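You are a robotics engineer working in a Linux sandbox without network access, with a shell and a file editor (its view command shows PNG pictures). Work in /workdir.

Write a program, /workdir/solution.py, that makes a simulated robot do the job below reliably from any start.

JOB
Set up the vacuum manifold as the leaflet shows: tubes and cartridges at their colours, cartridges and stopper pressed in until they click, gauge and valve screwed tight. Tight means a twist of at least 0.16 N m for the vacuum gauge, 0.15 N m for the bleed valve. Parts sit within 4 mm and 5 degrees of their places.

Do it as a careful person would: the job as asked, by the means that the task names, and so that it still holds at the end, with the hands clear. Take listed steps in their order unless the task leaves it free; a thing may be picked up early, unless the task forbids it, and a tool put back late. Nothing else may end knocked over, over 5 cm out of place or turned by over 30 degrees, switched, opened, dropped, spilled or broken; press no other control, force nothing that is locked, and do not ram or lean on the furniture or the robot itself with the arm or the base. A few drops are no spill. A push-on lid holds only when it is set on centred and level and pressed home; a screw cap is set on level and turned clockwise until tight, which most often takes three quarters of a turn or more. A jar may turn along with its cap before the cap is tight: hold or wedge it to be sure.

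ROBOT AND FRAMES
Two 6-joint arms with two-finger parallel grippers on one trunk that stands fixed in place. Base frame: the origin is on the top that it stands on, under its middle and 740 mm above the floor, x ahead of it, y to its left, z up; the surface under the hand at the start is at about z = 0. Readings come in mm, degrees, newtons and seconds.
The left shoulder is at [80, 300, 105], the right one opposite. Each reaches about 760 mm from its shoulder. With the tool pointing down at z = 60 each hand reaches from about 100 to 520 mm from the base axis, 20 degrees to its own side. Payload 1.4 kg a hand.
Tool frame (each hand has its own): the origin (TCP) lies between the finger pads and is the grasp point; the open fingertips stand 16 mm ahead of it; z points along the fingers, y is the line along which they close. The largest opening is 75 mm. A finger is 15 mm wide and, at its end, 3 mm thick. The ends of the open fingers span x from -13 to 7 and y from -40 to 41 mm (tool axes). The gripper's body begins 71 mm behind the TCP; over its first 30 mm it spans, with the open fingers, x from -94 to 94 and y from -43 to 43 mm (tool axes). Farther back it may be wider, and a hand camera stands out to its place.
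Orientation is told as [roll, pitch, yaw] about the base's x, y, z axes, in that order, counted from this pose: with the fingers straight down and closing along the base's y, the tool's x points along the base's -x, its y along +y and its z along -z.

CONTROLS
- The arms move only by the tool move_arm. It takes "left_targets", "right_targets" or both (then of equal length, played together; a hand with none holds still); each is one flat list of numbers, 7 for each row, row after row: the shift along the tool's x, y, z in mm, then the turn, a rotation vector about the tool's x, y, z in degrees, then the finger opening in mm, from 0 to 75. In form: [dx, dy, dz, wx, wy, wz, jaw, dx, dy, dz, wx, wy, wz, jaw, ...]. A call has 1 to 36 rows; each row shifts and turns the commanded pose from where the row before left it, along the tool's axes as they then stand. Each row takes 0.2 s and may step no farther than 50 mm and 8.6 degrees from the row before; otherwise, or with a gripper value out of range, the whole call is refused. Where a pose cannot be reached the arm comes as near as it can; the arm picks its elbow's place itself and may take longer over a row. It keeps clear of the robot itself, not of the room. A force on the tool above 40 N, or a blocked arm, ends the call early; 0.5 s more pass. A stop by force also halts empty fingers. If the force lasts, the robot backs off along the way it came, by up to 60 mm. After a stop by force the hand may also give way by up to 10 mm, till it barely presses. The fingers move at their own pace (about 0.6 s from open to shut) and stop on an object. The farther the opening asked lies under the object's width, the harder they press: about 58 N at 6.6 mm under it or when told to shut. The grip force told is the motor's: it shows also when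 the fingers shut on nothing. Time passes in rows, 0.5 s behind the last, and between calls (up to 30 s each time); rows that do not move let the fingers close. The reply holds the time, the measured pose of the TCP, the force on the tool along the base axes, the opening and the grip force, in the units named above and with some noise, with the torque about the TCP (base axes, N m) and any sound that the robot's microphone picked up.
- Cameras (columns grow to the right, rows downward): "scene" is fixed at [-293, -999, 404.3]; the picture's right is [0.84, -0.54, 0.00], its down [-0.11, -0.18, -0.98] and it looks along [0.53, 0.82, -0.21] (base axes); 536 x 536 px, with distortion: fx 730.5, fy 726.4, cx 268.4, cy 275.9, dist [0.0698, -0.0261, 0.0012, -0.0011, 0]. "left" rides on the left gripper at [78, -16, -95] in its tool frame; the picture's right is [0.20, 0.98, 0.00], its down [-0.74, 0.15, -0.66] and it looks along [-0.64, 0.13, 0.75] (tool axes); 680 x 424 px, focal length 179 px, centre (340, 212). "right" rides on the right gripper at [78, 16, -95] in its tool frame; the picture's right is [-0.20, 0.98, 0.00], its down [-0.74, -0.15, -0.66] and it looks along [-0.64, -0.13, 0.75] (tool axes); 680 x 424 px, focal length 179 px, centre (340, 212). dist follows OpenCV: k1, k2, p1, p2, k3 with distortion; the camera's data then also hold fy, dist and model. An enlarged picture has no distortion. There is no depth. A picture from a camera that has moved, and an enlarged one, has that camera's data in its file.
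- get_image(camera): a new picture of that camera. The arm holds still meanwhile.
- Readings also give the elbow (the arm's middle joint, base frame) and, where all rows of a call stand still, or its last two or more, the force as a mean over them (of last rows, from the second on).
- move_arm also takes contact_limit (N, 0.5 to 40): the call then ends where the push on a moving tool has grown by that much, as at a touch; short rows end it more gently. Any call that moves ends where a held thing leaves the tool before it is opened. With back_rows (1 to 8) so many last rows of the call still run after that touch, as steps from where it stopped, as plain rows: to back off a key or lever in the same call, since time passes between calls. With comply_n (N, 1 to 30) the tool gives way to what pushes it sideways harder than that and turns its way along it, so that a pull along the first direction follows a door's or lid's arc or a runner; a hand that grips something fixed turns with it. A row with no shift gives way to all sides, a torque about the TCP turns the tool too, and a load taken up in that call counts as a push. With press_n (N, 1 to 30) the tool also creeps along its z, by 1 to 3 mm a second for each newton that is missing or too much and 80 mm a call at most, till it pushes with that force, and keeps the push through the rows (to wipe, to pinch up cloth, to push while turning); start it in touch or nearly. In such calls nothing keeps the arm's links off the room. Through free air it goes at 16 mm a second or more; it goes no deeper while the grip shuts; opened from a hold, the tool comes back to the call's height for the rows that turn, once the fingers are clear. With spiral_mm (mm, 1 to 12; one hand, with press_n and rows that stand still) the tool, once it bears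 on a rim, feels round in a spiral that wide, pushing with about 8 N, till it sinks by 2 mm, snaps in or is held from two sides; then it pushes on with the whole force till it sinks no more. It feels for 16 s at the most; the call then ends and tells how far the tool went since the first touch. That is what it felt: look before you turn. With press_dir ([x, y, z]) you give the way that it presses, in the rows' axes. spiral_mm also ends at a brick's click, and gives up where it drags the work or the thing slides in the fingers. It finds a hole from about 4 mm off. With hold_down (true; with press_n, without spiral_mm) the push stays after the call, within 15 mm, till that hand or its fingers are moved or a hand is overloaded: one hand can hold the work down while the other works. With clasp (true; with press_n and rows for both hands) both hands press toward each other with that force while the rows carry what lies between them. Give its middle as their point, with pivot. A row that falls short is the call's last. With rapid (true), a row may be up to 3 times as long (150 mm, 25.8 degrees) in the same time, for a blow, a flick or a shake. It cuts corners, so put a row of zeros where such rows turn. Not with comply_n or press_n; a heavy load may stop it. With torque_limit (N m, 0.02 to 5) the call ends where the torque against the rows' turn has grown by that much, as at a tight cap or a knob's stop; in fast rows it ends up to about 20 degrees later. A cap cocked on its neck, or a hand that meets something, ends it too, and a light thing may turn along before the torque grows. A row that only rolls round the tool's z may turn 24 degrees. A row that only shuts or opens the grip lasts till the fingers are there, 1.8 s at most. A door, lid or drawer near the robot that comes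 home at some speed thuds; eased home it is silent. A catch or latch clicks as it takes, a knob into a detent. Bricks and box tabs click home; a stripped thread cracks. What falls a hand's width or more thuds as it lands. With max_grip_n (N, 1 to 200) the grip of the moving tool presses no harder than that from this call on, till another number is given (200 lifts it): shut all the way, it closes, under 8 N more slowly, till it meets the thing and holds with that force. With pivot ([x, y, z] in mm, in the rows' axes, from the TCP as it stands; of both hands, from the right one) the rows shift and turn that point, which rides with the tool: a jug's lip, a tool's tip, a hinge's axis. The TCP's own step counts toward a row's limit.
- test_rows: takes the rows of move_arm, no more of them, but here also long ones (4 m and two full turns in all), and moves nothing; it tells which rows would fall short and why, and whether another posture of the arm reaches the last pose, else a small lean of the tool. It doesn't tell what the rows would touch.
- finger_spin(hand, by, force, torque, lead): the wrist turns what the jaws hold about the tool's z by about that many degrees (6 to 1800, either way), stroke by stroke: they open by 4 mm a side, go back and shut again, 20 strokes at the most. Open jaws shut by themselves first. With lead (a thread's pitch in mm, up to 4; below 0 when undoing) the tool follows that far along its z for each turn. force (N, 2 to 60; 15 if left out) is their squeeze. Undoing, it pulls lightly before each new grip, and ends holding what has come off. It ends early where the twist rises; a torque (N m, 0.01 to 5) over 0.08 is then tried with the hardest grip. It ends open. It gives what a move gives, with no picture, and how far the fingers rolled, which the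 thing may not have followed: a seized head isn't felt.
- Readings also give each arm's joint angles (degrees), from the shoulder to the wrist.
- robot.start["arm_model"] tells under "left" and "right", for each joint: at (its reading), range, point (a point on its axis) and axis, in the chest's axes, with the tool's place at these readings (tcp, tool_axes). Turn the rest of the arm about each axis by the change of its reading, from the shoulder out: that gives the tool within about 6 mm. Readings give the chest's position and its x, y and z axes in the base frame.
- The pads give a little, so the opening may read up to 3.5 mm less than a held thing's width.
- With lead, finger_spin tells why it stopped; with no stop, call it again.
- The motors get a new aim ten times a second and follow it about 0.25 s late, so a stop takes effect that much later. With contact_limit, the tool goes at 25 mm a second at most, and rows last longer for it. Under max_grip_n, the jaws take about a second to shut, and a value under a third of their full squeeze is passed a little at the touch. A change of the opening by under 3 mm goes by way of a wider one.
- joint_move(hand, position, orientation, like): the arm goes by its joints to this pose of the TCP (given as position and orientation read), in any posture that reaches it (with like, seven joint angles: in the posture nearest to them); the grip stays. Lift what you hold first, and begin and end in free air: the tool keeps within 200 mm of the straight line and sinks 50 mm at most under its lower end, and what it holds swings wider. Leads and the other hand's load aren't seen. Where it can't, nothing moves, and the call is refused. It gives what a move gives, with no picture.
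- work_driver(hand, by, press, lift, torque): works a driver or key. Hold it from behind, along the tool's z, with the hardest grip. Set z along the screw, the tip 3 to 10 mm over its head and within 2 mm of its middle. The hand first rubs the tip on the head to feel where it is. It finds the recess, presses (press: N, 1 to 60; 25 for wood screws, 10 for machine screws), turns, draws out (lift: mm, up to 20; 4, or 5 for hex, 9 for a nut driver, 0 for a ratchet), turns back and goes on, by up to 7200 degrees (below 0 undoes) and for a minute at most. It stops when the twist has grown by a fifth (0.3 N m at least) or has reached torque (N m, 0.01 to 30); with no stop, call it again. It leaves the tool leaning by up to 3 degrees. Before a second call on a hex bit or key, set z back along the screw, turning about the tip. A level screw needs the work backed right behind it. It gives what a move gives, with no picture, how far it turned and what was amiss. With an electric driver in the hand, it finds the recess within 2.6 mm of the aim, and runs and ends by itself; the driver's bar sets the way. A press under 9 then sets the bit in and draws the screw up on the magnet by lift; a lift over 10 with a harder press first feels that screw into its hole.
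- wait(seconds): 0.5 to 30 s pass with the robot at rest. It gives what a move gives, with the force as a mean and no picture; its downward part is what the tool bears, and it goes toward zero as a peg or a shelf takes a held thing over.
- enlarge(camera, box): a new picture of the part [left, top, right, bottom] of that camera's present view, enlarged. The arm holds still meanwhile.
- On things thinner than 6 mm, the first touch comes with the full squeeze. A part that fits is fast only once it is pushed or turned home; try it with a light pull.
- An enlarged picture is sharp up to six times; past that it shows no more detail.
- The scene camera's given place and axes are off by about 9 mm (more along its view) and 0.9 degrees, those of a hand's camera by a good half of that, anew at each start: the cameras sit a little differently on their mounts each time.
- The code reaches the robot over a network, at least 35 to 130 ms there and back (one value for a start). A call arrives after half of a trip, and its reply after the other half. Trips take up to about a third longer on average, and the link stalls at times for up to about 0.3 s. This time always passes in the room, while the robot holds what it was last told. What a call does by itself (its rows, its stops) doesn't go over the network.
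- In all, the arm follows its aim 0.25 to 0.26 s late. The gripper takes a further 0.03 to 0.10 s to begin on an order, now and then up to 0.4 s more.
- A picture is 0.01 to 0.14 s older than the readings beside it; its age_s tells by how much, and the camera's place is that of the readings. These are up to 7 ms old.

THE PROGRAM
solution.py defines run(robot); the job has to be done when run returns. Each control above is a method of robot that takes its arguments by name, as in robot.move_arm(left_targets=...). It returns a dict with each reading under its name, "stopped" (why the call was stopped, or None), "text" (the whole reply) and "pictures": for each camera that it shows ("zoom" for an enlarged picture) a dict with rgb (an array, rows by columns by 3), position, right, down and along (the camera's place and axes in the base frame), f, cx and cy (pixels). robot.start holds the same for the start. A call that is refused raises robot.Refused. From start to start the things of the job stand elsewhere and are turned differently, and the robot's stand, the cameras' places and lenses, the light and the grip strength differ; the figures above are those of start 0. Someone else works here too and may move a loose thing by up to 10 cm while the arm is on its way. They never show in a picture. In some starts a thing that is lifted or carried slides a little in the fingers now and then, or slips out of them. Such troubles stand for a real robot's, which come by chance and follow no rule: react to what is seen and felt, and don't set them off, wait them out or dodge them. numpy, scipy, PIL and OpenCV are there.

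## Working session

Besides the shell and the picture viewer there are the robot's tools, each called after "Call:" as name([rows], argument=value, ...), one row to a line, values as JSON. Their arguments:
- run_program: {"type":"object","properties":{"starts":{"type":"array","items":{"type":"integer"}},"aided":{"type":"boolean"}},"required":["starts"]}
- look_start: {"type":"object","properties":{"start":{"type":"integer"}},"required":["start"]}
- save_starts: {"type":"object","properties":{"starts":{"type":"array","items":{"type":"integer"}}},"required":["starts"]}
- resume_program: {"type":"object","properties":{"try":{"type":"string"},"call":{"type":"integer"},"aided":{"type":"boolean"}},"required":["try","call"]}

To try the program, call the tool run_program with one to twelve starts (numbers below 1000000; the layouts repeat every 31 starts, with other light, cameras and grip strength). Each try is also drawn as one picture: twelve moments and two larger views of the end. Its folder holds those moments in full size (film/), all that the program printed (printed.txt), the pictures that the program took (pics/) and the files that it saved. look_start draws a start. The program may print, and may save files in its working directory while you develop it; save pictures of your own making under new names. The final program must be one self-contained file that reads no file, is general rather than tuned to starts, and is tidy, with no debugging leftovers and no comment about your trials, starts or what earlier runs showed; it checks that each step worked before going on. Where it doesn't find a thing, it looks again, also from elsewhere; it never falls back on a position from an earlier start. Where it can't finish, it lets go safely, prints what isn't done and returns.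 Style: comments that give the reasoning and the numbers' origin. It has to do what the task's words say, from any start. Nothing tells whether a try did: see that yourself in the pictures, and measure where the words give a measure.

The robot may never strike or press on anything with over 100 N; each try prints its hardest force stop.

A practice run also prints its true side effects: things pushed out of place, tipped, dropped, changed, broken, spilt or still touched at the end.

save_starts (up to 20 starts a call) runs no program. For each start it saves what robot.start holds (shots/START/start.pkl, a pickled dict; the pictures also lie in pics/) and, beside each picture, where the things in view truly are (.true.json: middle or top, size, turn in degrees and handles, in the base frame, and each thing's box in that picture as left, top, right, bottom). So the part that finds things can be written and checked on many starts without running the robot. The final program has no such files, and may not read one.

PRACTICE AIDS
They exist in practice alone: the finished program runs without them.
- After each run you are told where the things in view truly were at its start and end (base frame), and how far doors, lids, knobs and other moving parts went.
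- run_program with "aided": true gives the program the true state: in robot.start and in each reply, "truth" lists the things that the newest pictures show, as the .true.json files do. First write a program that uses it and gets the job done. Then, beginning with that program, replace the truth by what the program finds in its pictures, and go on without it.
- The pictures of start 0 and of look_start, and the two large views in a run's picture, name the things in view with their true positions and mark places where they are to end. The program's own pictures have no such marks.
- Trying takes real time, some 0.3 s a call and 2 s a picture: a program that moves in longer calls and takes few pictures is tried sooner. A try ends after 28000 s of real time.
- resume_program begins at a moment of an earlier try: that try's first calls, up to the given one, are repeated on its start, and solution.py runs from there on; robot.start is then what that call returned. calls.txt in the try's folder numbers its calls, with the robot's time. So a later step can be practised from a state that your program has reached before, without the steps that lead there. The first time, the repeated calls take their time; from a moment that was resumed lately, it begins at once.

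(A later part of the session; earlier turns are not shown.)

```bash
cd /workdir; cat src/f_arm.py
```

```text
# ---------------------------------------------------------------------------------------------
# An arm: its readings, its pictures and its moves

PARK = vec(-10, -30, 95, 70, 90, 0)  # drawn in and high, over the robot's own foot
ASIDES = PARK + np.outer((-35, -50, -20, -65, 0, 25), (1, 0, 0, 0, 0, 0))  # the same, swung outward; the best first
BERTH = 30.0  # the robot itself keeps a hand about so far from the other arm's elbow
JOINT_REACH = vec(6, 6, 6, 4.5, 3.5, 2.5)  # about how many mm the hand moves for a degree of each joint
STIFFNESS = vec(80, 80, 80, 10, 10, 10)  # of the joints, N m per radian
ROOMY = 20.0  # clearance on the way: the arm trails its command and cuts corners by about 10 mm
OVERHEAD = 112.0  # a loose thing may be where it was not seen; the tallest, a tube in its stand, has 104 mm


class Trouble(Exception):
    """A step did not go as it should."""


class Lost(Trouble):
    """A thing is not where it should be."""

    def __init__(self, thing, why, dropped=False):
        super().__init__(f"the {thing.name} {why}")
        self.thing, self.dropped = thing, dropped


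class Arm:
    def __init__(self, robot, name, room, calibration):
        self.robot, self.name, self.room, self.calibration = robot, name, room, calibration
        self.side, self.other = (1 if name == "left" else -1), None
        self.crowded = False  # whether the other arm has been in its way
        self.clicked = False  # whether a click has been heard since this was last cleared
        self.take(robot.start)
        self.command, self.bias, self.jaw = self.read, EYE, min(75.0, self.width)
        self.certainty = np.zeros((6, 6))  # how well the commanded pose is known; a stop leaves it unknown
        self.aside = PARK  # where it waits while the other arm works
        self.held = self.choice = None  # the thing in the hand, and the grip that was chosen for it
        self.grip, self.grips = None, []  # its pose in the tool frame, and the single measures of that
        self.closed = 0.0  # the opening at which the fingers met it
        self.mount = self.eye = nominal_camera(self.side)  # the camera's pose in the tool frame: as told, as measured
        self.random = np.random.default_rng(0)
        # The gripper's grey body fills the bottom of each picture and tells the camera's colour cast.
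        grey = robot.start["pictures"][name]["rgb"][340:415, 305:375].reshape(-1, 3).mean(0) + 1
        self.gains = grey.mean() / grey

    def take(self, reply):
        angles = Rotation.from_euler("xyz", reply[self.name + "_orientation"], degrees=True)
        self.read = frame(angles.as_matrix(), reply[self.name + "_position"]) @ TOOL_DOWN
        self.q = np.delete(reply[self.name + "_joint angles"], 2)
        self.width, self.squeeze = reply[self.name + "_width"], reply[self.name + "_grasp_force"]
        self.clicked |= any("snap" in line or "click" in line for line in reply["text"].splitlines() if "heard" in line)
        self.force, self.torque = (np.array(reply[self.name + k]) for k in ("_contact_force", "_ft_torque"))

    @property
    def tip(self):
        """From the tool frame that the readings go by to that of the real fingers."""
        return self.mount @ exp6(self.calibration.terms[self.side][MOUNT]) @ inv(self.eye)

    @property
    def tool(self):
        """Where the fingers truly are."""
        return correction(self.side, self.calibration.terms[self.side], self.q) @ self.read @ self.tip

    @property
    def posture(self):
        """The joint angles that truly go with that pose."""
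        q = inverse(self.side, self.tool)
        return self.q if np.isnan(q).any() else q

    def as_read(self, poses):
        """What the readings will be when the fingers are at these poses."""
        read = wanted = poses @ inv(self.tip)
        for _ in range(2):
            q = inverse(self.side, read)
            q = np.where(np.isnan(q), vec(0, 70, 16, 40, 90, 0), q)
            read = inv(correction(self.side, self.calibration.terms[self.side], q)) @ wanted
        return read

    # Pictures

    def develop(self, picture):
        shot = Shot(picture, self.gains)
        shot.side, shot.q = self.side, self.q
        shot.read[:3, 3] = put(self.read, self.mount[:3, 3])  # the place that comes with it is a little off
        shot.screens = [hull(put(inv(self.eye), piece)) for piece in hand_pieces(self.width)]
        shot.cam = self.calibration.camera(self.side, shot.q, shot.read)
        self.log(shot, picture)  #dbg
        return shot

    def robot_mask(self, shot):
        """Where the robot itself shows in a picture."""
        bulk = TRUNK + arm_bulk(self.side, self.q, 0)[:3] + arm_bulk(-self.side, self.other.q, 0)[:7]
        pieces = [put(self.tool, piece) for piece in hand_pieces(self.width + 4)]
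        pieces.append(put(self.tool, corners((-96, -50, -110), (14, 50, -50))))
        return silhouette(shot, pieces + [put(place, corners(-half, half)) for place, half, _ in bulk],
                          int(shot.f / 25))

    def picture(self, box=None):
        if box is None:
            return self.develop(self.robot.get_image(camera=self.name)["pictures"][self.name])
        return self.develop(self.robot.enlarge(camera=self.name, box=[int(v) for v in box])["pictures"]["zoom"])

    def pixels(self, points):
        """Where points fall in the plain picture, and which are in front of the camera."""
        local = put(inv(self.tool @ self.eye), points)
        return (340, 212) + 179.3 * local[:, :2] / np.maximum(local[:, 2:], 1), local[:, 2] > 20

    def zoom(self, points, slack=8.0):
        """The largest picture, up to 4 px a mm, that holds the points with some mm of slack around them."""
        points = np.asarray(points, float)
        least = max(1 / 6, 179.3 / 4 / max(60, np.median(put(inv(self.tool @ self.eye), points)[:, 2])))
        uv, ahead = self.pixels((points[:, None] + slack * np.vstack([np.eye(3), -np.eye(3)])).reshape(-1, 3))
        uv = np.clip(uv[ahead] if ahead.any() else uv, 0, (680, 424))
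        full = vec(680, 424)
        size = np.floor(full * np.clip((np.ptp(uv, axis=0) / full).max(), least, 1))
        corner = np.clip(np.rint((uv.min(0) + uv.max(0) - size) / 2), 0, full - size)
        return self.picture([*corner, *(corner + size)])

    def find_fingers(self):
        """Measures where the camera sits relative to the open fingers. Returns whether it worked."""
        shot, model = self.picture((204, 127, 476, 297)), finger_model(self.side)
        shot.cam, shot.screens = EYE, []
        tries = sorted((shifted(model, shot, slide(0, 0, z), 55) for z in range(-18, 19, 3)), key=lambda t: -t[0])
        fit = max((refine(model, [shot], pose, EYE, sigmas(6, 6, 7, 0.2, 0.2, 0.3)) for _, pose in tries[:3]),
                  key=lambda f: f.good)
        say(self.name, "fingers", round(fit.good, 2), fit.pose[:3, 3].round(1))  #dbg
        if fit.good > 0.75:
            self.eye = nominal_camera(self.side) @ inv(fit.pose)
        return fit.good > 0.75

    # Clearance and paths

    def clearance(self, poses, opening, load=None, ignore=(), q=None, alone=False):
        """Least clearance of the arm at each tool pose, with load: points that it carries.

        Alone, it reckons with the other arm standing aside.
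        """
        q = np.nan_to_num(inverse(self.side, poses)) if q is None else q
        frames = links(self.side, q)
        points, radii = hand_balls(self.side, opening)
        if load is not None:
            points, radii = np.vstack([points, load]), np.r_[radii, np.zeros(len(load))]
        hand = put(poses, points)
        own = bulk_distance((hand @ frames[1][:, :3, :3] + inv(frames[1])[:, None, :3, 3]).reshape(-1, 3),
                            np.tile(radii, len(q)), [(slide(0, 0, 140), vec(34, 34, 140), 34.0)])
        arm = np.stack([put(frames[k], centre) for k, centre, _ in ARM_BALLS], 1)
        radii = np.r_[radii, [r for _, _, r in ARM_BALLS]]
        other = self.other.aside if alone else self.other.posture
        extra = TRUNK + FEET + arm_bulk(-self.side, other, self.other.width, BERTH)
        gaps = self.room.distance(np.concatenate([hand, arm], 1).reshape(-1, 3), np.tile(radii, len(q)),
                                  (self.held, *ignore), extra).reshape(len(q), -1)
        gaps[:, -len(ARM_BALLS)] += 2 * ROOMY  # the upper arm starts at its own column
        return np.minimum(gaps.min(1), own.reshape(len(q), -1).min(1) + 5)

    def lowest(self, poses, opening, load=None):
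        """Height of the lowest point of the hand and its load."""
        points, radii = hand_balls(self.side, opening)
        low = (put(poses, points)[..., 2] - radii).min(-1)
        return low if load is None else np.minimum(low, put(poses, load)[..., 2].min(-1))

    @property
    def load(self):
        return None if self.held is None else put(self.grip, shell(self.held.model))

    def route(self, goal):
        """Joint angles of a clear way to the goal, by a search among raised and random postures."""
        start, load = self.posture, self.load

        def length(a, b):
            return norm((a - b) * JOINT_REACH, axis=-1)

        def room_at(q):
            poses = forward(self.side, q)
            gaps = np.minimum(self.clearance(poses, self.width, load, q=q), ROOMY + 3 * margin(q))
            if self.held is not None and self.held.kind in ("rack", "lid"):  # carried about level
                gaps[(poses @ self.grip)[:, 2, 2] < 0.85] = -1
            return np.c_[gaps, self.lowest(poses, self.width, load)]

        ends = room_at(np.array([start, goal]))
        ends -= np.c_[(1.5, 1.5), 1.5 + 0.12 * ends[:, 1]]

        def free(q, roomy):
            """Near the ends of the way there may be as little room as at the ends themselves."""
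            growth = vec(0.12, 0.25) * (roomy / ROOMY) ** 1.5
            near = [np.maximum(end + length(q, at)[:, None] * growth, np.minimum(end + length(q, at)[:, None] / 3, 3.5))
                    for end, at in zip(ends, (start, goal))]
            return (room_at(q) >= np.minimum(np.minimum(*near), (roomy, OVERHEAD * roomy / ROOMY))).all(1)

        def clear(a, b, roomy):
            return free(np.linspace(a, b, 3 + int(length(a, b) / 14)), roomy).all()

        if clear(start, goal, ROOMY):
            return np.array([start, goal])
        for roomy, count in ((ROOMY, 60), (ROOMY, 200), (0.65 * ROOMY, 300), (0.4 * ROOMY, 400)):
            nodes = self.postures(start, goal, count)
            nodes = np.vstack([start, goal, nodes[free(nodes, roomy)]])
            cost = length(nodes[:, None], nodes) + 40
            heap, reached, checks = [(0.0, 0.0, 0, 0)], {}, 0
            while heap and 1 not in reached and checks < 5 * count:
                _, spent, node, parent = heapq.heappop(heap)
                checks += node not in reached
                if node not in reached and (node == 0 or clear(nodes[parent], nodes[node], roomy)):
                    reached[node] = parent
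                    for k in {1, *np.argsort(cost[node])[:25]} - set(reached):
                        heapq.heappush(heap, (spent + cost[node, k] + 1.6 * cost[k, 1] * (k != 1),
                                              spent + cost[node, k], k, node))
            if 1 in reached:
                path = [1]
                while path[-1]:
                    path.append(reached[path[-1]])
                return nodes[path[::-1]]
        raise Trouble(f"the {self.name} arm has no clear way")

    def postures(self, start, goal, count):
        """Postures on the way between two, with the hand raised, drawn in and tilted by random amounts."""
        r = self.random.uniform(size=(6, 3 * count))
        share = np.clip(r[0] * 2 - 0.5, 0, 1)[:, None]
        poses = forward(self.side, start + share * (goal - start))
        out = unit((poses[:, :3, 3] - arm_base(self.side)) * (1, 1, 0))
        poses[:, :3, 3] += r[1, :, None] * (260 * r[2, :, None] * Z - 170 * (r[3, :, None] - 0.25) * out)
        tilt = np.cross(out, Z) * np.radians(55 * r[1] * (r[4] - 0.3))[:, None]
        poses[:, :3, :3] = Rotation.from_rotvec(tilt).as_matrix() @ poses[:, :3, :3]
        q = inverse(self.side, poses)
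        # Some more lie around the parking posture, and some close around the ends.
        noise, parked, close = self.random.normal(size=q.shape), r[5] < 0.15, r[5] > 0.75
        q[parked] = (PARK + noise * (35, 15, 15, 15, 25, 40))[parked]
        q[close] = (np.where(share < 0.5, start, goal) + noise * (15 + 70 * r[1, :, None]) / JOINT_REACH)[close]
        return q[margin(q) > 4][:count]

    # Moves

    def send(self, commands, **options):
        """Plays commanded poses as rows. Returns the reply of the last call."""
        q = inverse(self.side, np.array(commands))
        inside = np.clip(q, JOINT_LOW, JOINT_HIGH)  # the joints' errors can take a command past a limit
        commands = np.where((abs(inside - q) > 0).any(1)[:, None, None], forward(self.side, inside), commands)
        commands = np.concatenate([[self.command], commands])
        gaps, twists = distance(commands[:-1], commands[1:])
        commands = np.concatenate([between(a, b, 1 + int(max(gap / 48, twist / 8.3)))  # a row's limits
                                   for a, b, gap, twist in zip(commands, commands[1:], gaps, twists)])
        steps = log6(inv(np.concatenate([[self.command], commands[:-1]])) @ commands)
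        rows = np.c_[steps[:, :3], np.degrees(steps[:, 3:]), np.full(len(steps), self.jaw)]
        for first in range(0, len(rows), 36):
            reply = self.robot.move_arm(**{self.name + "_targets": rows[first:first + 36].ravel().tolist()}, **options)
            self.take(reply)
            self.other.take(reply)
            self.command = commands[:first + 36][-1]
            self.note(reply, options)  #dbg
            if "out of reach" in reply["text"]:
                reply = {**reply, "stopped": reply["stopped"] or "out of reach"}
                self.crowded = "other arm" in reply["text"]
            if reply["stopped"]:
                self.command, self.bias, self.certainty = self.read, EYE, np.zeros((6, 6))
                break
        if self.held is not None:
            self.held.pose = self.tool @ self.grip
            if "left the tool" in (reply["stopped"] or "") or self.width < self.closed / 2 or self.squeeze < 4:
                self.feel_hold()
        return reply

    def feel_hold(self):
        """After a slip, lets the fingers close on what is left between them, and tells by their opening what that is."""
        thing = self.held
        self.take(self.robot.move_arm(**{self.name + "_targets": [0.0] * 7 * 6}))
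        say("   felt", self.width, "of", self.closed, "grip", self.squeeze)  #dbg
        if self.width < 2.0:
            self.held = None
            raise Lost(thing, "slipped out of the fingers", dropped=True)
        if self.width < self.closed - 3.5:  # by a thinner part of it
            self.choice, self.closed = self.choice.at(self.grip), self.width
            self.choice.makeshift = True
            raise Trouble(f"the {thing.name} has slid in the fingers")

    def follow(self, poses, speed, still=0, **options):
        """Runs along closely spaced true poses at up to speed mm a row, easing in and out."""
        commands = np.concatenate([[self.command], self.as_read(poses) @ self.bias])
        gap, twist = distance(commands[:-1], commands[1:])
        course = np.r_[0, np.cumsum(np.maximum(gap / speed, twist / np.minimum(7.0, speed / 3)) + 1e-9)]
        marks = [0.0]
        while marks[-1] < course[-1]:
            ease = 0.35 + 0.6 * min(marks[-1], course[-1] - marks[-1]) if np.max(speed) > 10 else 1
            marks.append(marks[-1] + min(1, ease))
        at = np.interp(vec(*marks[1:]) * course[-1] / marks[-1], course, np.arange(len(course)))
        i = np.minimum(at.astype(int), len(commands) - 2)
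        rows = commands[i] @ exp6(log6(inv(commands[i]) @ commands[i + 1]) * (at - i)[:, None])
        return self.send(list(rows) + [rows[-1]] * still, **options)

    def line(self, goal, speed=12.0, **options):
        """Straight to a true pose. It is mostly the way back, on which what made up for the lag would add to it."""
        start, self.bias = self.tool, EYE
        return self.follow(between(start, goal, 1 + int(distance(start, goal)[0] / 25)), speed, **options)

    def travel(self, goal):
        """To a true pose or to joint angles, around everything."""
        q = goal if goal.ndim == 1 else inverse(self.side, goal)
        if margin(q) < 0:
            raise Trouble(f"the {self.name} arm cannot reach there")
        for _ in range(3):
            path = self.route(q)
            dense = np.vstack([np.linspace(a, b, 2 + int(abs(a - b).max() / 2))[1:] for a, b in zip(path, path[1:])])
            poses = forward(self.side, dense)
            gaps = self.clearance(poses, self.width, self.load, q=dense)
            roomy = np.flatnonzero(gaps > 9)
            if not len(roomy):
                return self.edge(poses)
            self.edge(poses[:roomy[0]])
            self.bias, main = EYE, slice(roomy[0], roomy[-1] + 1)
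            # The faster it goes, the more it cuts corners.
            reply = self.follow(poses[main], np.clip(2 * ndimage.minimum_filter1d(gaps, 5)[main], 8, 40), still=2)
            if reply["stopped"] and (reply["stopped"] != "out of reach" or self.crowded):
                break
            if not reply["stopped"]:
                self.locate_command()
                if distance(self.tool, poses[roomy[-1]])[0] < 22:
                    if main.stop < len(poses) or self.held is not None and self.held.kind in LANDMARKS:  # these sag
                        self.make_up(poses[roomy[-1]], 0.6)
                    return self.edge(poses[main.stop:])
        raise Trouble(f"the {self.name} arm was stopped on its way: {reply['stopped']}")

    def edge(self, poses):
        """Goes along a tight stretch of a way in steps of about 15 mm, each making up for the lag of the last."""
        gaps, twists = distance(np.concatenate([[self.tool], poses])[:-1], poses) if len(poses) else (0, 0)
        counts = np.cumsum(np.maximum(gaps, 2.5 * twists)) // 15
        for pose in poses[np.diff(counts, append=np.inf)[:len(poses)] > 0]:
            if norm(self.step(pose)) > 20:
                raise Trouble(f"something holds the {self.name} hand back")
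            self.make_up(pose, 0.6)

    def choose_aside(self):
        """Chooses where to wait: clear of the walls and, if it has been in the other's way, farthest from that hand."""
        worth = np.minimum(self.clearance(forward(self.side, ASIDES), 75), ROOMY + 10)
        if self.other.crowded:
            worth += norm(links(self.side, ASIDES)[2][:, :3, 3] - self.other.tool[:3, 3], axis=1) / 10
        self.aside, self.other.crowded = ASIDES[worth.argmax()], False

    def stand_aside(self):
        if abs(self.posture - self.aside).max() > 5:
            self.travel(self.aside)

    def locate_command(self):
        """The rows are relative to a pose that is never told; each rest in free air shows it to 4 mm and 0.7 degrees."""
        if self.held is None or self.held.kind not in LANDMARKS or not self.certainty.any():
            lag = sigmas(4, 4, 4, 0.7, 0.7, 0.7)
            rows, gaps = adjoint(inv(self.command)) / lag[:, None], log6(inv(self.command) @ self.read) / lag
            say("   command off", gaps[:3] * 4) if norm(gaps[:3]) > 2.5 else None  #dbg
            self.certainty = 0.9 * self.certainty + rows.T @ rows
            self.command = exp6(np.linalg.solve(self.certainty, rows.T @ gaps)) @ self.command

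    def make_up(self, pose, share=0.8):
        """Lets the next moves make up for a share of the tool's lag behind that pose."""
        self.bias = exp6(share * log6(inv(self.tool) @ pose)) @ self.bias

    def step(self, pose):
        """A short move to a true pose. Returns by how much the held thing's tip, or the tool, misses its place."""
        aim = self.as_read(pose) @ self.bias
        gap, twist = distance(self.command, aim)
        reply = self.send(between(self.command, aim, 1 + int(max(gap / 6, twist / 3))))
        if reply["stopped"]:
            raise Trouble(f"the {self.name} arm was stopped: {reply['stopped']}")
        tip = np.zeros(3) if self.held is None else self.grip[:3, 3]
        say("      step", put(self.tool, tip) - put(pose, tip))  #dbg
        return put(self.tool, tip) - put(pose, tip)

    def creep(self, poses):
        """Steps through true poses in free air. Returns the last miss.

        Friction makes the tool lag by up to a centimetre, but steadily while it goes one way: each step
        makes up for the lag that the steps before have shown.
        """
        for k, pose in enumerate(poses):
            miss = self.step(pose)
            if norm(miss) > (16, 11, 7)[min(k, 2)]:
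                raise Trouble(f"something holds the {self.name} hand back")
            self.make_up(pose)
        return miss

    def jaws(self, opening, **options):
        self.jaw = float(np.clip(opening, 0, 75))
        return self.send([self.command] * 2, **options)

    def retreat(self):
        """Draws the empty hand out of close quarters: along the fingers or upward, whichever has more room."""
        tool = self.tool
        ways = np.array([between(tool, slide(0, 0, up) @ tool @ slide(0, 0, -back), 5)
                         for up, back in ((0, 40), (20, 20), (40, 0), (0, 20))])
        gaps = self.clearance(ways.reshape(-1, 4, 4), self.width).reshape(4, 5)
        worth = np.where(margin(inverse(self.side, ways)).min(1) > 0, np.minimum(gaps, 12).sum(1) + (9, 0, 0, 0), -999)
        if self.clearance(tool[None], self.width)[0] < ROOMY and worth.max() > -999:
            self.line(ways[worth.argmax(), -1])

    def spin(self, pose):
        """By how much the hand is turned about the axis of a thing that it holds at that pose."""
        return heading((inv(pose) @ self.tool @ self.grip)[:3, 0])

    def swing(self, pose, angle, height, still=0, **options):
        """Brings the fingers to the opening last set, then turns the hand about that axis to the angle."""
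        now = self.spin(pose)
        spins = np.r_[np.linspace(now, angle, 2 + int(abs(angle - now) / 7))[1:], [angle] * still]
        rows = self.as_read(slide(0, 0, height) @ pose @ turn(Z, spins) @ inv(self.grip)) @ self.bias
        return self.send([self.command, *rows], **options)

    def braced(self, poses, force):
        """Commands with which the soft joints hold the tool at true poses while the held thing pushes down."""
        reads = self.as_read(poses) @ self.bias
        q, tip = inverse(self.side, reads), put(reads, self.grip[:3, 3])
        torques = np.stack([(np.cross(tip - f[..., :3, 3], -force * Z / 1000) * (f[..., :3, :3] @ axis)).sum(-1)
                            for f, axis in zip(links(self.side, q), joint_axes(self.side))], -1)
        return forward(self.side, q + np.degrees(torques / STIFFNESS))

    def push(self, pose, force):
        """Pushes the held thing down with about that force. Returns by how much its tip misses its place."""
        aim = self.braced(pose, force)
        gap, twist = distance(self.command, aim)
        self.send(between(self.command, aim, 1 + int(max(gap / 3, twist / 1.5))))
        say("      push", force, (self.tool @ self.grip - pose @ self.grip)[:3, 3], self.force, self.clicked)  #dbg
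        return (self.tool @ self.grip - pose @ self.grip)[:3, 3]
```

```bash
cd /workdir; sed -n 1,420p src/g_find.py
```

```text
# ---------------------------------------------------------------------------------------------
# Finding things

LANDMARKS = {"lid": lid_model(), "rack": rack_model(), "stand": stand_model(), "block": block_model(),
             "tank": tank_model()}
# What the job needs besides: (kind, colour) -> model, count.
PARTS = {**{("tube", c): (tube_model(c), 1) for c in COLOURS},
         **{("cartridge", c): (cartridge_model(c), 1) for c in COLOURS},
         ("gauge", None): (gauge_model(), 1), ("valve", None): (valve_model(), 1),
         ("stopcock", None): (stopcock_model(), 5), ("stopper", None): (stopper_model(), 1)}
# Postures from which a hand looks over the table: drawn in and high, the wrist turned to one side
# or the other so that the camera looks down. Those turned farthest toward a wall come last.
LOOKOUTS = {1: [(-17, -25, 86, 82, 58, 104), (6, -17, 76, 79, 152, -102), (41, -30, 107, 83, 141, -106),
                (30, -20, 92, 82, 54, 95), (-45, -36, 95, 82, 57, 106), (-30, -22, 92, 81, 140, -104),
                (-75, -25, 102, 80, 56, 104)],
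            -1: [(-3, -10, 89, 82, 51, 80), (20, -26, 100, 82, 141, -104), (46, -29, 115, 82, 131, -108),
                 (30, -20, 92, 82, 54, 95), (-25, -22, 92, 81, 140, -104), (-56, -23, 96, 83, 56, 107)]}
TOPS = {"block": BLOCK_TOP, "stand": STAND_TOP, "lid": LID_TOP, "rack": RACK_TOP}
TILES = [(0, 0, 360, 224), (320, 0, 680, 224), (0, 200, 360, 424), (320, 200, 680, 424)]


def bounds(model, pose):
    points = np.vstack(model.pieces)
    return put(pose, corners(points.min(0), points.max(0)))


def poses_from_marks(model, shot, z=0.0):
    """Upright poses at the height z at which most of the model's row of marks meets patches of their paint."""
    spots = np.array([spot for spot, _ in model.marks], float)
    paints = [[paint] if paint else COLOURS for _, paint in model.marks]
    patches = {}
    for paint in {p for options in paints for p in options}:
        uv, area = shot.blobs(paint, 3)
        points = shot.on_plane(uv, z + spots[0, 2])
        size = area * (put(inv(shot.cam), points)[:, 2] / shot.f) ** 2
        keep = (size < (70 if paint == "black" else 700)) & (norm(points - shot.cam[:3, 3], axis=1) < 900)
        patches[paint] = points[keep & ~shot.sample(shot.robot, uv)][:80]
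    found = [np.vstack([patches[p] for p in options]) for options in paints]
    poses = []
    for i, j in itertools.permutations(range(len(spots)), 2):
        span = spots[j, 0] - spots[i, 0]
        if span > 60:
            ratio = norm(found[j] - found[i][:, None], axis=2) / span
            for a, b in np.argwhere(abs(ratio - 1) < 0.09):
                a, b = found[i][a], found[j][b]
                pose = slide((a + b) / 2) @ turn(Z, heading(b - a)) @ slide(-(spots[i] + spots[j]) / 2)
                misses = vec(*[norm(f - p, axis=1).min(initial=99) for f, p in zip(found, put(pose, spots))])
                if (misses < 9).sum() >= 4:
                    poses.append((np.minimum(misses, 12).sum(), pose))
    distinct = []
    for _, pose in sorted(poses, key=lambda p: p[0]):
        if all(max(distance(pose, other)) > 15 for other in distinct):
            distinct.append(pose)
    return distinct[:4]


def fit_landmark(model, shot, pose, slack):
    """Fit of a large thing that may be slack mm from where it is expected."""
    scale = shot.f / norm(pose[:3, 3] - shot.cam[:3, 3])
    spread = sigmas(12, 12, 12, 2, 2, 3)
    starts = [pose]
    if slack > 3:
        towards = unit(shot.cam[:3, 3] - pose[:3, 3])
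        guesses = [slide(towards * d * slack) @ pose @ turn(Z, a) for d in (0, -0.6, 0.6) for a in (0, -2.5, 2.5)]
        starts = [p for _, p in sorted((shifted(model, shot, g, slack * scale, 3) for g in guesses),
                                       key=lambda t: -t[0])[:3]]
    fit = max((refine(model, [shot], start, start, spread) for start in starts), key=lambda f: f.good)
    if model.contour and fit.count:  # a faint contour is about three times less sure than a sharp edge
        fit.information = fit.information / 9
    return fit


def rest_axes(model, pose):
    """Frame at a lying part's middle, with x along it and z up."""
    middle, axis = put(pose, (0, 0, model.length / 2)), pose[:3, 2]
    return slide(middle) @ turn(Z, heading(axis) if abs(axis[2]) < 0.9 else 0)


def scale_at(shot, pose):
    """Pixels to the mm."""
    return shot.f / max(put(inv(shot.cam), pose[:3, 3])[2], 50)


def spun(model, rest, place_at, count):
    """A part at rest, turned all round its patch; place_at tells where that is if it is at a given height."""
    spot = put(rest, (0, 0, model.patch[1]))
    yaws = np.linspace(0, 360, max(1, round(count * norm(rest[:2, 2]))), endpoint=False)
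    return slide(place_at(spot[2])) @ turn(Z, yaws) @ slide(-spot) @ rest


def ranged(model, first, second, pose):
    """(score, pose) after the shift along the first picture's sight line that best suits the second."""
    score, moved = shifted(model, second, pose, 12 * scale_at(second, pose), 3)
    ray, other = (unit(pose[:3, 3] - shot.cam[:3, 3]) for shot in (first, second))
    across = ray - (ray @ other) * other
    return score, slide(ray * ((moved - pose)[:3, 3] @ across) / (across @ across + 0.01)) @ pose


def fit_part(model, shot, guesses, slack, loose=1.0, seated=False):
    """Best fit among the guesses of a slim part at rest, with the share of its paints that show."""
    tries = sorted((shifted(model, shot, g, slack * scale_at(shot, g)) + (g,) for g in guesses), key=lambda t: -t[0])
    fits = []
    for _, start, guess in tries[:3]:
        middle, eye = put(start, (0, 0, model.length / 2)), shot.cam[:3, 3]
        rise = put(guess, (0, 0, model.length / 2))[2] - middle[2]
        standing = abs(guess[2, 2]) > 0.9
        if not standing or eye[2] - middle[2] > 0.6 * norm(eye - middle):  # back to its height, along the sight line
            start = slide((eye - middle) * rise / (eye - middle)[2]) @ start
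        spread = sigmas(5, 5, 0.7 * loose, 0.7, 0.7, 10) if standing else sigmas(5, 5, 0.7 * loose, 5, 0.7 * loose, 8)
        prior, axes = start, rest_axes(model, start)
        if seated:  # its hole fixes it better than one picture does
            prior, axes, spread = guess, slide(guess[:3, 3]), sigmas(0.5, 0.5, 1, 0.6, 0.6, 10)
        fit = refine(model, [shot], start, prior, spread, axes, (10, 8, 6, 4, 3, 2, 2))
        fit.paint = float(paint_score(model, shot, fit.pose))
        fits.append(fit)
    return max(fits, key=lambda f: f.good + 0.5 * f.paint)


def lever_evidence(model, shot, pose):
    """Above zero if a stopcock's lever shows where this pose has it, below if it should show and does not."""
    spots = put(pose, LEVER)
    seen = shot.sees(spots) & ~hidden(LEVER, put(inv(pose), shot.cam[:3, 3]), model.solids[:5], -0.5)
    return (shot.sample(shot.mask("orange"), shot.project(spots)) - 0.35)[seen].sum()


def convincing(fit, seated=False, expected=False):
    """Less is asked of a fit in a hole, where it had little freedom to meet edges by chance, and of one where
    the thing was known to be: there its paints may be in the shade."""
    good = fit.good + 0.12 * seated
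    if expected:
        return fit.count > 30 and good > 0.55 and good + 0.5 * fit.paint > 0.8
    return fit.count > 30 and good > 0.55 and fit.paint > 0.5 - 0.3 * (good > 0.85) and good + 0.5 * fit.paint > 1.03


class Finder:
    """Keeps the room's things up to date from the hands' pictures."""

    def __init__(self, arms, room, calibration):
        self.arms, self.room, self.calibration = arms, room, calibration
        self.overview = []  # the wide pictures that the map is made from

    # Large things

    def register(self, thing, z):
        thing.landmark = self.calibration.landmark(thing.pose, z)
        thing.pose = self.calibration.places[thing.landmark]

    def recalibrate(self, shots=()):
        """Solves anew. Whatever stands in a landmark moves along with it."""
        errors = self.calibration.solve()
        for thing in self.room.things:
            if thing.landmark is not None:
                self.relocate(thing, self.calibration.places[thing.landmark])
        for shot in shots:
            shot.cam = self.calibration.camera(shot.side, shot.q, shot.read)
        return errors

    def relocate(self, thing, pose):
        motion, thing.pose = pose @ inv(thing.pose), pose
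        for other in self.room.things:
            if other.seat is thing and other.landmark is None:
                self.relocate(other, motion @ other.pose)

    def screen(self, shot, *subjects):
        """Lets all things but the subjects hide what is behind them in a picture."""
        back, middle = inv(shot.cam), vec(0, 0, 0)
        for thing in self.room.things:
            uv = shot.project(bounds(thing.model, thing.pose))
            if thing not in subjects and (uv.max(0) > 0).all() and (uv.min(0) < shot.size).all():
                shot.screens += [planes @ inv(back @ thing.pose) for planes in thing.model.solids
                                 if (planes @ (*put(inv(back @ thing.pose), middle), 1)).max() > 2]
        return shot

    def in_view(self, arm, points):
        """The share of the points that the hand's camera has in view, past its own fingers."""
        uv, ahead = arm.pixels(points)
        screens = [hull(piece) for piece in hand_pieces(arm.width)]
        return (ahead & (uv > 0).all(1) & (uv < (680, 424)).all(1)
                & ~hidden(put(inv(arm.tool), points), arm.eye[:3, 3], screens, -1.0)).mean()

    def sight(self, arm, thing, slack):
        """Fits a large thing in a new picture. Returns the picture and the fit, or None."""
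        if (arm.tool @ arm.eye)[2, 3] < thing.pose[2, 3] + TOPS.get(thing.kind, 0) + 25:  # its top is seen edge-on
            return None
        shot = self.screen(arm.zoom(bounds(thing.model, thing.pose), slack + 4), thing)
        fit = fit_landmark(thing.model, shot, thing.pose, slack)
        self.show(thing.name, thing.model, shot, fit)  #dbg
        # Locked on to the wrong hole of a row, a fit reaches 0.5. A glimpse of one end has to fit all but fully.
        if fit.count > 0.25 * sum(map(len, thing.model.points)):
            return (shot, fit) if fit.good > (0.6 if thing.kind in ("stand", "tank") else 0.68) else None
        return (shot, fit) if fit.count > 70 and fit.good > 0.85 and slack <= 6 else None

    def acquaint(self, things, reach=700):
        """Lets each arm see the large things within its reach from two sides.

        Only things that both have seen tie the arms together; untied, they disagree by up to 4 cm.
        """
        for arm in self.arms:
            near = [t for t in things if t.landmark is not None and norm(t.pose[:3, 3] - arm_base(arm.side)) < reach]
            for thing in sorted(near, key=lambda t: norm(t.pose[:3, 3] - arm_base(arm.side))):
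                def views():
                    return [put(thing.pose, inv(seen)[:3, 3]) for side, _, _, number, seen, _ in self.calibration.sightings
                            if side == arm.side and number == thing.landmark]

                before = views()
                with contextlib.suppress(Trouble):
                    while len(views()) < 2 and len(before) < 3:
                        arm.other.stand_aside()
                        self.look_at(arm, put(thing.pose, np.vstack(thing.model.points)[::16]), 260, before)
                        before.append((arm.tool @ arm.eye)[:3, 3])
                        seen = self.sight(arm, thing, 12 if views() or thing.kind == "tank" else 45)
                        if seen:
                            self.calibration.add(seen[0], thing.landmark, seen[1])
                            say("   tie", arm.name, thing.name, seen[1].pose[:3, 3] - thing.pose[:3, 3], self.recalibrate()[-1].round(1))  #dbg
                            self.recalibrate()

    def spot_landmarks(self, arm, shots):
        """Measures the known large things in view, and seeks by their marks those that are missing or moved."""
        for kind, model in LANDMARKS.items():
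            thing, seen = self.room.one(kind), None
            if thing is not None:
                if (norm(thing.pose[:2, 3] - arm.tool[:2, 3]) > 560
                        or self.in_view(arm, put(thing.pose, np.vstack(model.points)[::9])) < 0.55):
                    continue
                sightings = sum(s[0] == arm.side for s in self.calibration.sightings)
                seen = self.sight(arm, thing, 28 if sightings < 3 else 14)
            if not seen and kind != "tank" and (thing is None or thing.seat is None):
                thing = thing or Thing(kind, model, EYE)
                seen = self.sight_by_marks(arm, thing, shots)
                if seen:
                    self.room.things += [thing] * (thing not in self.room.things)
                    self.register(thing, 0.0)
            if seen and thing.landmark is not None:
                self.calibration.add(seen[0], thing.landmark, seen[1])
                self.recalibrate(shots)

    def sight_by_marks(self, arm, thing, shots):
        """Takes a large thing to where its marks show on the table, if a closer picture bears that out."""
        before = thing.pose
        rough = [fit_landmark(thing.model, shot, pose, 10) for shot in shots for pose in poses_from_marks(thing.model, shot)]
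        for fit in sorted((f for f in rough if f.good > 0.6), key=lambda f: -f.good)[:2]:
            self.relocate(thing, levelled(fit.pose, fit.pose[2, 3]))
            seen = self.sight(arm, thing, 12)
            if seen and seen[1].pose[2, 2] > 0.99 and abs(seen[1].pose[2, 3]) < 28:
                self.relocate(thing, levelled(seen[1].pose, 0))
                return seen
        self.relocate(thing, before)
        return None

    def tank_guesses(self, shots):
        """Places where the pictures agree on a rectangle of faint edges at the height of the tank's rim."""
        step = 2.5
        grid = np.stack(np.meshgrid(np.arange(100, 620, step), np.arange(-500, 900, step), [TANK_TOP],
                                    indexing="ij"), -1)[:, :, 0]
        points = grid.reshape(-1, 3)
        total, views = np.zeros((2, len(points))), np.zeros(len(points))
        known = [put(t.pose, p) for t in self.room.things for p in t.model.pieces]
        for shot in shots:
            uv = shot.project(points)
            seen = np.flatnonzero(shot.inside(uv, 3) & (put(inv(shot.cam), points)[:, 2] > 20)
                                  & (norm(points - shot.cam[:3, 3], axis=1) < 2.4 * (shot.cam[2, 3] - TANK_TOP)))
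            seen = seen[~shot.sample(shot.robot | silhouette(shot, known, 3), uv[seen])]
            maps, (u, v) = shot.edge_maps("rgb", 1, 0.022), np.rint(uv[seen]).astype(int).T
            for k, axis in enumerate((X, Y)):
                along = shot.project(points[seen] + axis) - uv[seen]
                direction = np.rint(np.arctan2(-along[:, 0], along[:, 1]) * 8 / np.pi).astype(int) % 8
                total[k, seen] += maps[direction, v, u]
            views[seen] += 1
            shot.cache.clear()
        evidence = (total / (views + 1)).reshape((2,) + grid.shape[:2]).astype("f")
        # The table shows through the tank.
        floor = self.room.floor[tuple(np.rint((grid[..., :2] - GRID[0, 0]) / CELL).astype(int).T)].T
        floor = cv2.blur(floor.astype("f"), (80, 32)) > 0.6
        guesses = []
        for yaw in range(-114, -65, 2):
            score = 0
            for k, (a, b) in enumerate((((111, 0, 0), (0, 40, 0)), ((0, 51, 0), (100, 0, 0)))):
                for s in (1, -1):
                    spots = put(turn(Z, yaw), s * vec(*a) + np.linspace(-1, 1, 30)[:, None] * b)
                    kernel = np.zeros((101, 101), "f")
                    np.add.at(kernel, tuple((np.rint(spots[:, :2] / step).astype(int) + 50).T), 1 / 30)
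                    score = score + np.sqrt(np.maximum(cv2.filter2D(evidence[k], -1, kernel,
                                                                    borderType=cv2.BORDER_CONSTANT), 0))
            guesses.append(((score * floor).max(), upright(*points[(score * floor).argmax(), :2], 0, yaw)))
        return [pose for _, pose in sorted(guesses, key=lambda g: -g[0])]

    def find_tank(self):
        model, tried = LANDMARKS["tank"], []
        for guess in self.tank_guesses(self.overview):
            if len(tried) == 3 or any(distance(guess, other)[0] < 15 for other in tried):
                continue
            tried.append(guess)
            arm, shots = min(self.arms, key=lambda a: abs(guess[1, 3] - arm_base(a.side)[1])), []
            for _ in range(3):
                with contextlib.suppress(Trouble):
                    self.look_at(arm, put(guess, np.vstack(model.points)[::16]), 300, [s.cam[:3, 3] for s in shots])
                    shots.append(self.screen(arm.zoom(bounds(model, guess), 10)))
                    self.spot_landmarks(arm, [])
            if len(shots) < 2:
                continue
            self.recalibrate(shots)
            fit = refine(model, shots, guess, guess, sigmas(6, 6, 0.5, 0.1, 0.1, 3), reaches=(12, 9, 6, 4, 3, 2, 2))
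            fits = [fit_landmark(model, shot, fit.pose, 0) for shot in shots]
            for shot, single in zip(shots, fits):  #dbg
                self.show("tank", model, shot, single)  #dbg
            if np.median([f.good for f in fits]) > 0.65:
                tank = Thing("tank", model, fit.pose)
                self.room.things.append(tank)
                self.register(tank, 0.0)
                for shot, single in zip(shots, fits):
                    self.calibration.add(shot, tank.landmark, single)
                self.recalibrate()
                return

    # Looking around

    def look_at(self, arm, points, reach, avoid=(), along=-Z):
        """Takes the camera to about reach mm from the points, with them in view, away from earlier places."""
        middle = points.mean(0)
        r = arm.random.uniform(-1, 1, (6, 4000))
        rays = unit(np.c_[r[0], r[1], -0.45 - 0.6 * abs(r[2])])
        aims = unit(np.c_[1.0 * r[3], -0.68 + 0.33 * r[4], np.ones(4000)])  # above the fingers in the picture
        spins = Rotation.from_rotvec(rays * np.pi * r[5, :, None]) * Rotation.from_rotvec(
            unit(np.cross(aims, rays)) * np.radians(angle_between(aims, rays))[:, None])
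        ranges = reach * arm.random.uniform(0.8, 2.2, 4000)
        cameras = frame(spins.as_matrix(), middle - rays * ranges[:, None])
        q = inverse(arm.side, cameras @ inv(arm.eye))
        score = -ranges / reach - angle_between(rays, along) / 35 - norm((q - arm.q) * JOINT_REACH, axis=1) / 2000
        for place in avoid:
            score += np.minimum(angle_between(place - middle, -rays), 35) / 25
        tools, order = cameras @ inv(arm.eye), np.flatnonzero(margin(q) > 6)
        order = order[arm.lowest(tools[order], arm.width, arm.load) > OVERHEAD + 12]
        order = order[np.argsort(-score[order])][:150]
        if len(order):
            order = order[arm.clearance(tools[order], arm.width, arm.load) > ROOMY + 5]
        screens = [hull(put(inv(arm.eye), piece)) for piece in hand_pieces(arm.width)]
        solids = [planes @ inv(t.pose) for t in self.room.things if t.landmark is not None for planes in t.model.solids]
        for k in order[:40]:
            local = put(inv(cameras[k]), points)
            seen = (abs(local[:, :2]) < local[:, 2:] * (1.8, 1.12)).all(1) & ~hidden(local, np.zeros(3), screens, -3.0)
            score[k] += 5 * (seen & ~hidden(points, cameras[k, :3, 3], solids, 2.0)).mean()
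        for k in sorted(order[:40], key=lambda k: -score[k])[:3]:
            try:
                return arm.travel(q[k])
            except Trouble:
                continue
        raise Trouble("no place to look from")

    def scan(self, arm):
        """Takes a wide picture for the map, and enlarged ones of where it shows the table. Returns these."""
        wide = arm.picture()
        wide.robot = arm.robot_mask(wide)
        bare = wide.mask("table") & ~wide.robot
        shots = [arm.picture(box) for box in TILES if bare[box[1]:box[3], box[0]:box[2]].mean() > 0.06]
        for shot in shots:
            shot.robot = arm.robot_mask(shot)
        self.spot_landmarks(arm, [wide] + shots)
        self.overview = self.overview[:13] + (self.overview[13:] + [wide])[-10:]
        for shot in [wide] + shots:
            shot.cache.clear()
        return shots

    def survey(self):
        """Looks over the table from the lookouts. Returns the enlarged pictures."""
        tiles = []
        for number in range(max(map(len, LOOKOUTS.values()))):
            for arm in self.arms:
                for q in np.array(LOOKOUTS[arm.side][number:number + 1], float):
                    if arm.clearance(forward(arm.side, q[None]), 0)[0] > ROOMY:
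                        with contextlib.suppress(Trouble):
                            arm.jaw = 0.0
                            arm.travel(q)
                            tiles += self.scan(arm)
            if number >= 1 and self.calibration.sightings:
                self.recalibrate(self.overview + tiles)
                self.room.chart(self.overview)
        return tiles

    def sweep(self):
        """Looks down on one part of the table after the other, from new sides. Returns the enlarged pictures."""
        tiles = []
        for y, x in itertools.product((600, 350, 100, -150, -400), (200, 450)):
            arm, points = self.nearest_arm(vec(x, y, 0)), (x, y, 0) + corners((-110, -110, 0), (110, 110, 1))
            if self.room.open_at(vec(x, y, 0)) or abs(y) < 500:
                with contextlib.suppress(Trouble):
                    arm.jaw = 0.0
                    self.look_at(arm, points, 300, [s.cam[:3, 3] for s in self.overview[13:]][-2:])
                    tiles += self.scan(arm)
        return tiles

    # Small things

    def missing(self):
        return [key for key, (_, count) in PARTS.items() if len(self.room.of_kind(*key)) < count]

    def holes(self, kind):
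        """Where parts of a kind can stand before they are used: (fixture, pose, depth)."""
        stand, block = self.room.one("stand"), self.room.one("block")
        if kind in ("tube", "cartridge"):
            return [(stand, stand.pose @ slide(x, 24 if kind == "tube" else -24, STAND_FLOOR), STAND_TOP - STAND_FLOOR)
                    for x in STAND_HOLES] if stand else []
        if block is None:
            return []
        if kind in POCKETS:
            return [(block, block.pose @ slide(*POCKETS[kind], BLOCK_TOP - 10), 10.0)]
        return [(block, block.pose @ slide(x, y, BLOCK_TOP - 19), 19.0) for (x, y, _), _ in block.model.marks]

    def sockets(self, kind, colour):
        """Where a part belongs: (fixture, pose, depth)."""
        fixture = self.room.one("rack" if kind == "tube" else "lid")
        if fixture is None:
            return []
        x = PORTS[COLOURS.index(colour)] if colour else None
        if kind == "tube":
            holes = [((x, PORT_Y, RACK_FLOOR), TANK_TOP - IN_TANK["rack"] - RACK_FLOOR - 8)]
        elif kind in THREADS:
            holes = [((*THREADS[kind], LID_TOP - 10), 10.0)]
        elif kind == "cartridge":
            holes = [((x, PORT_Y, LID_TOP - 19 + SOCKET), 8.0)]
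        else:
```

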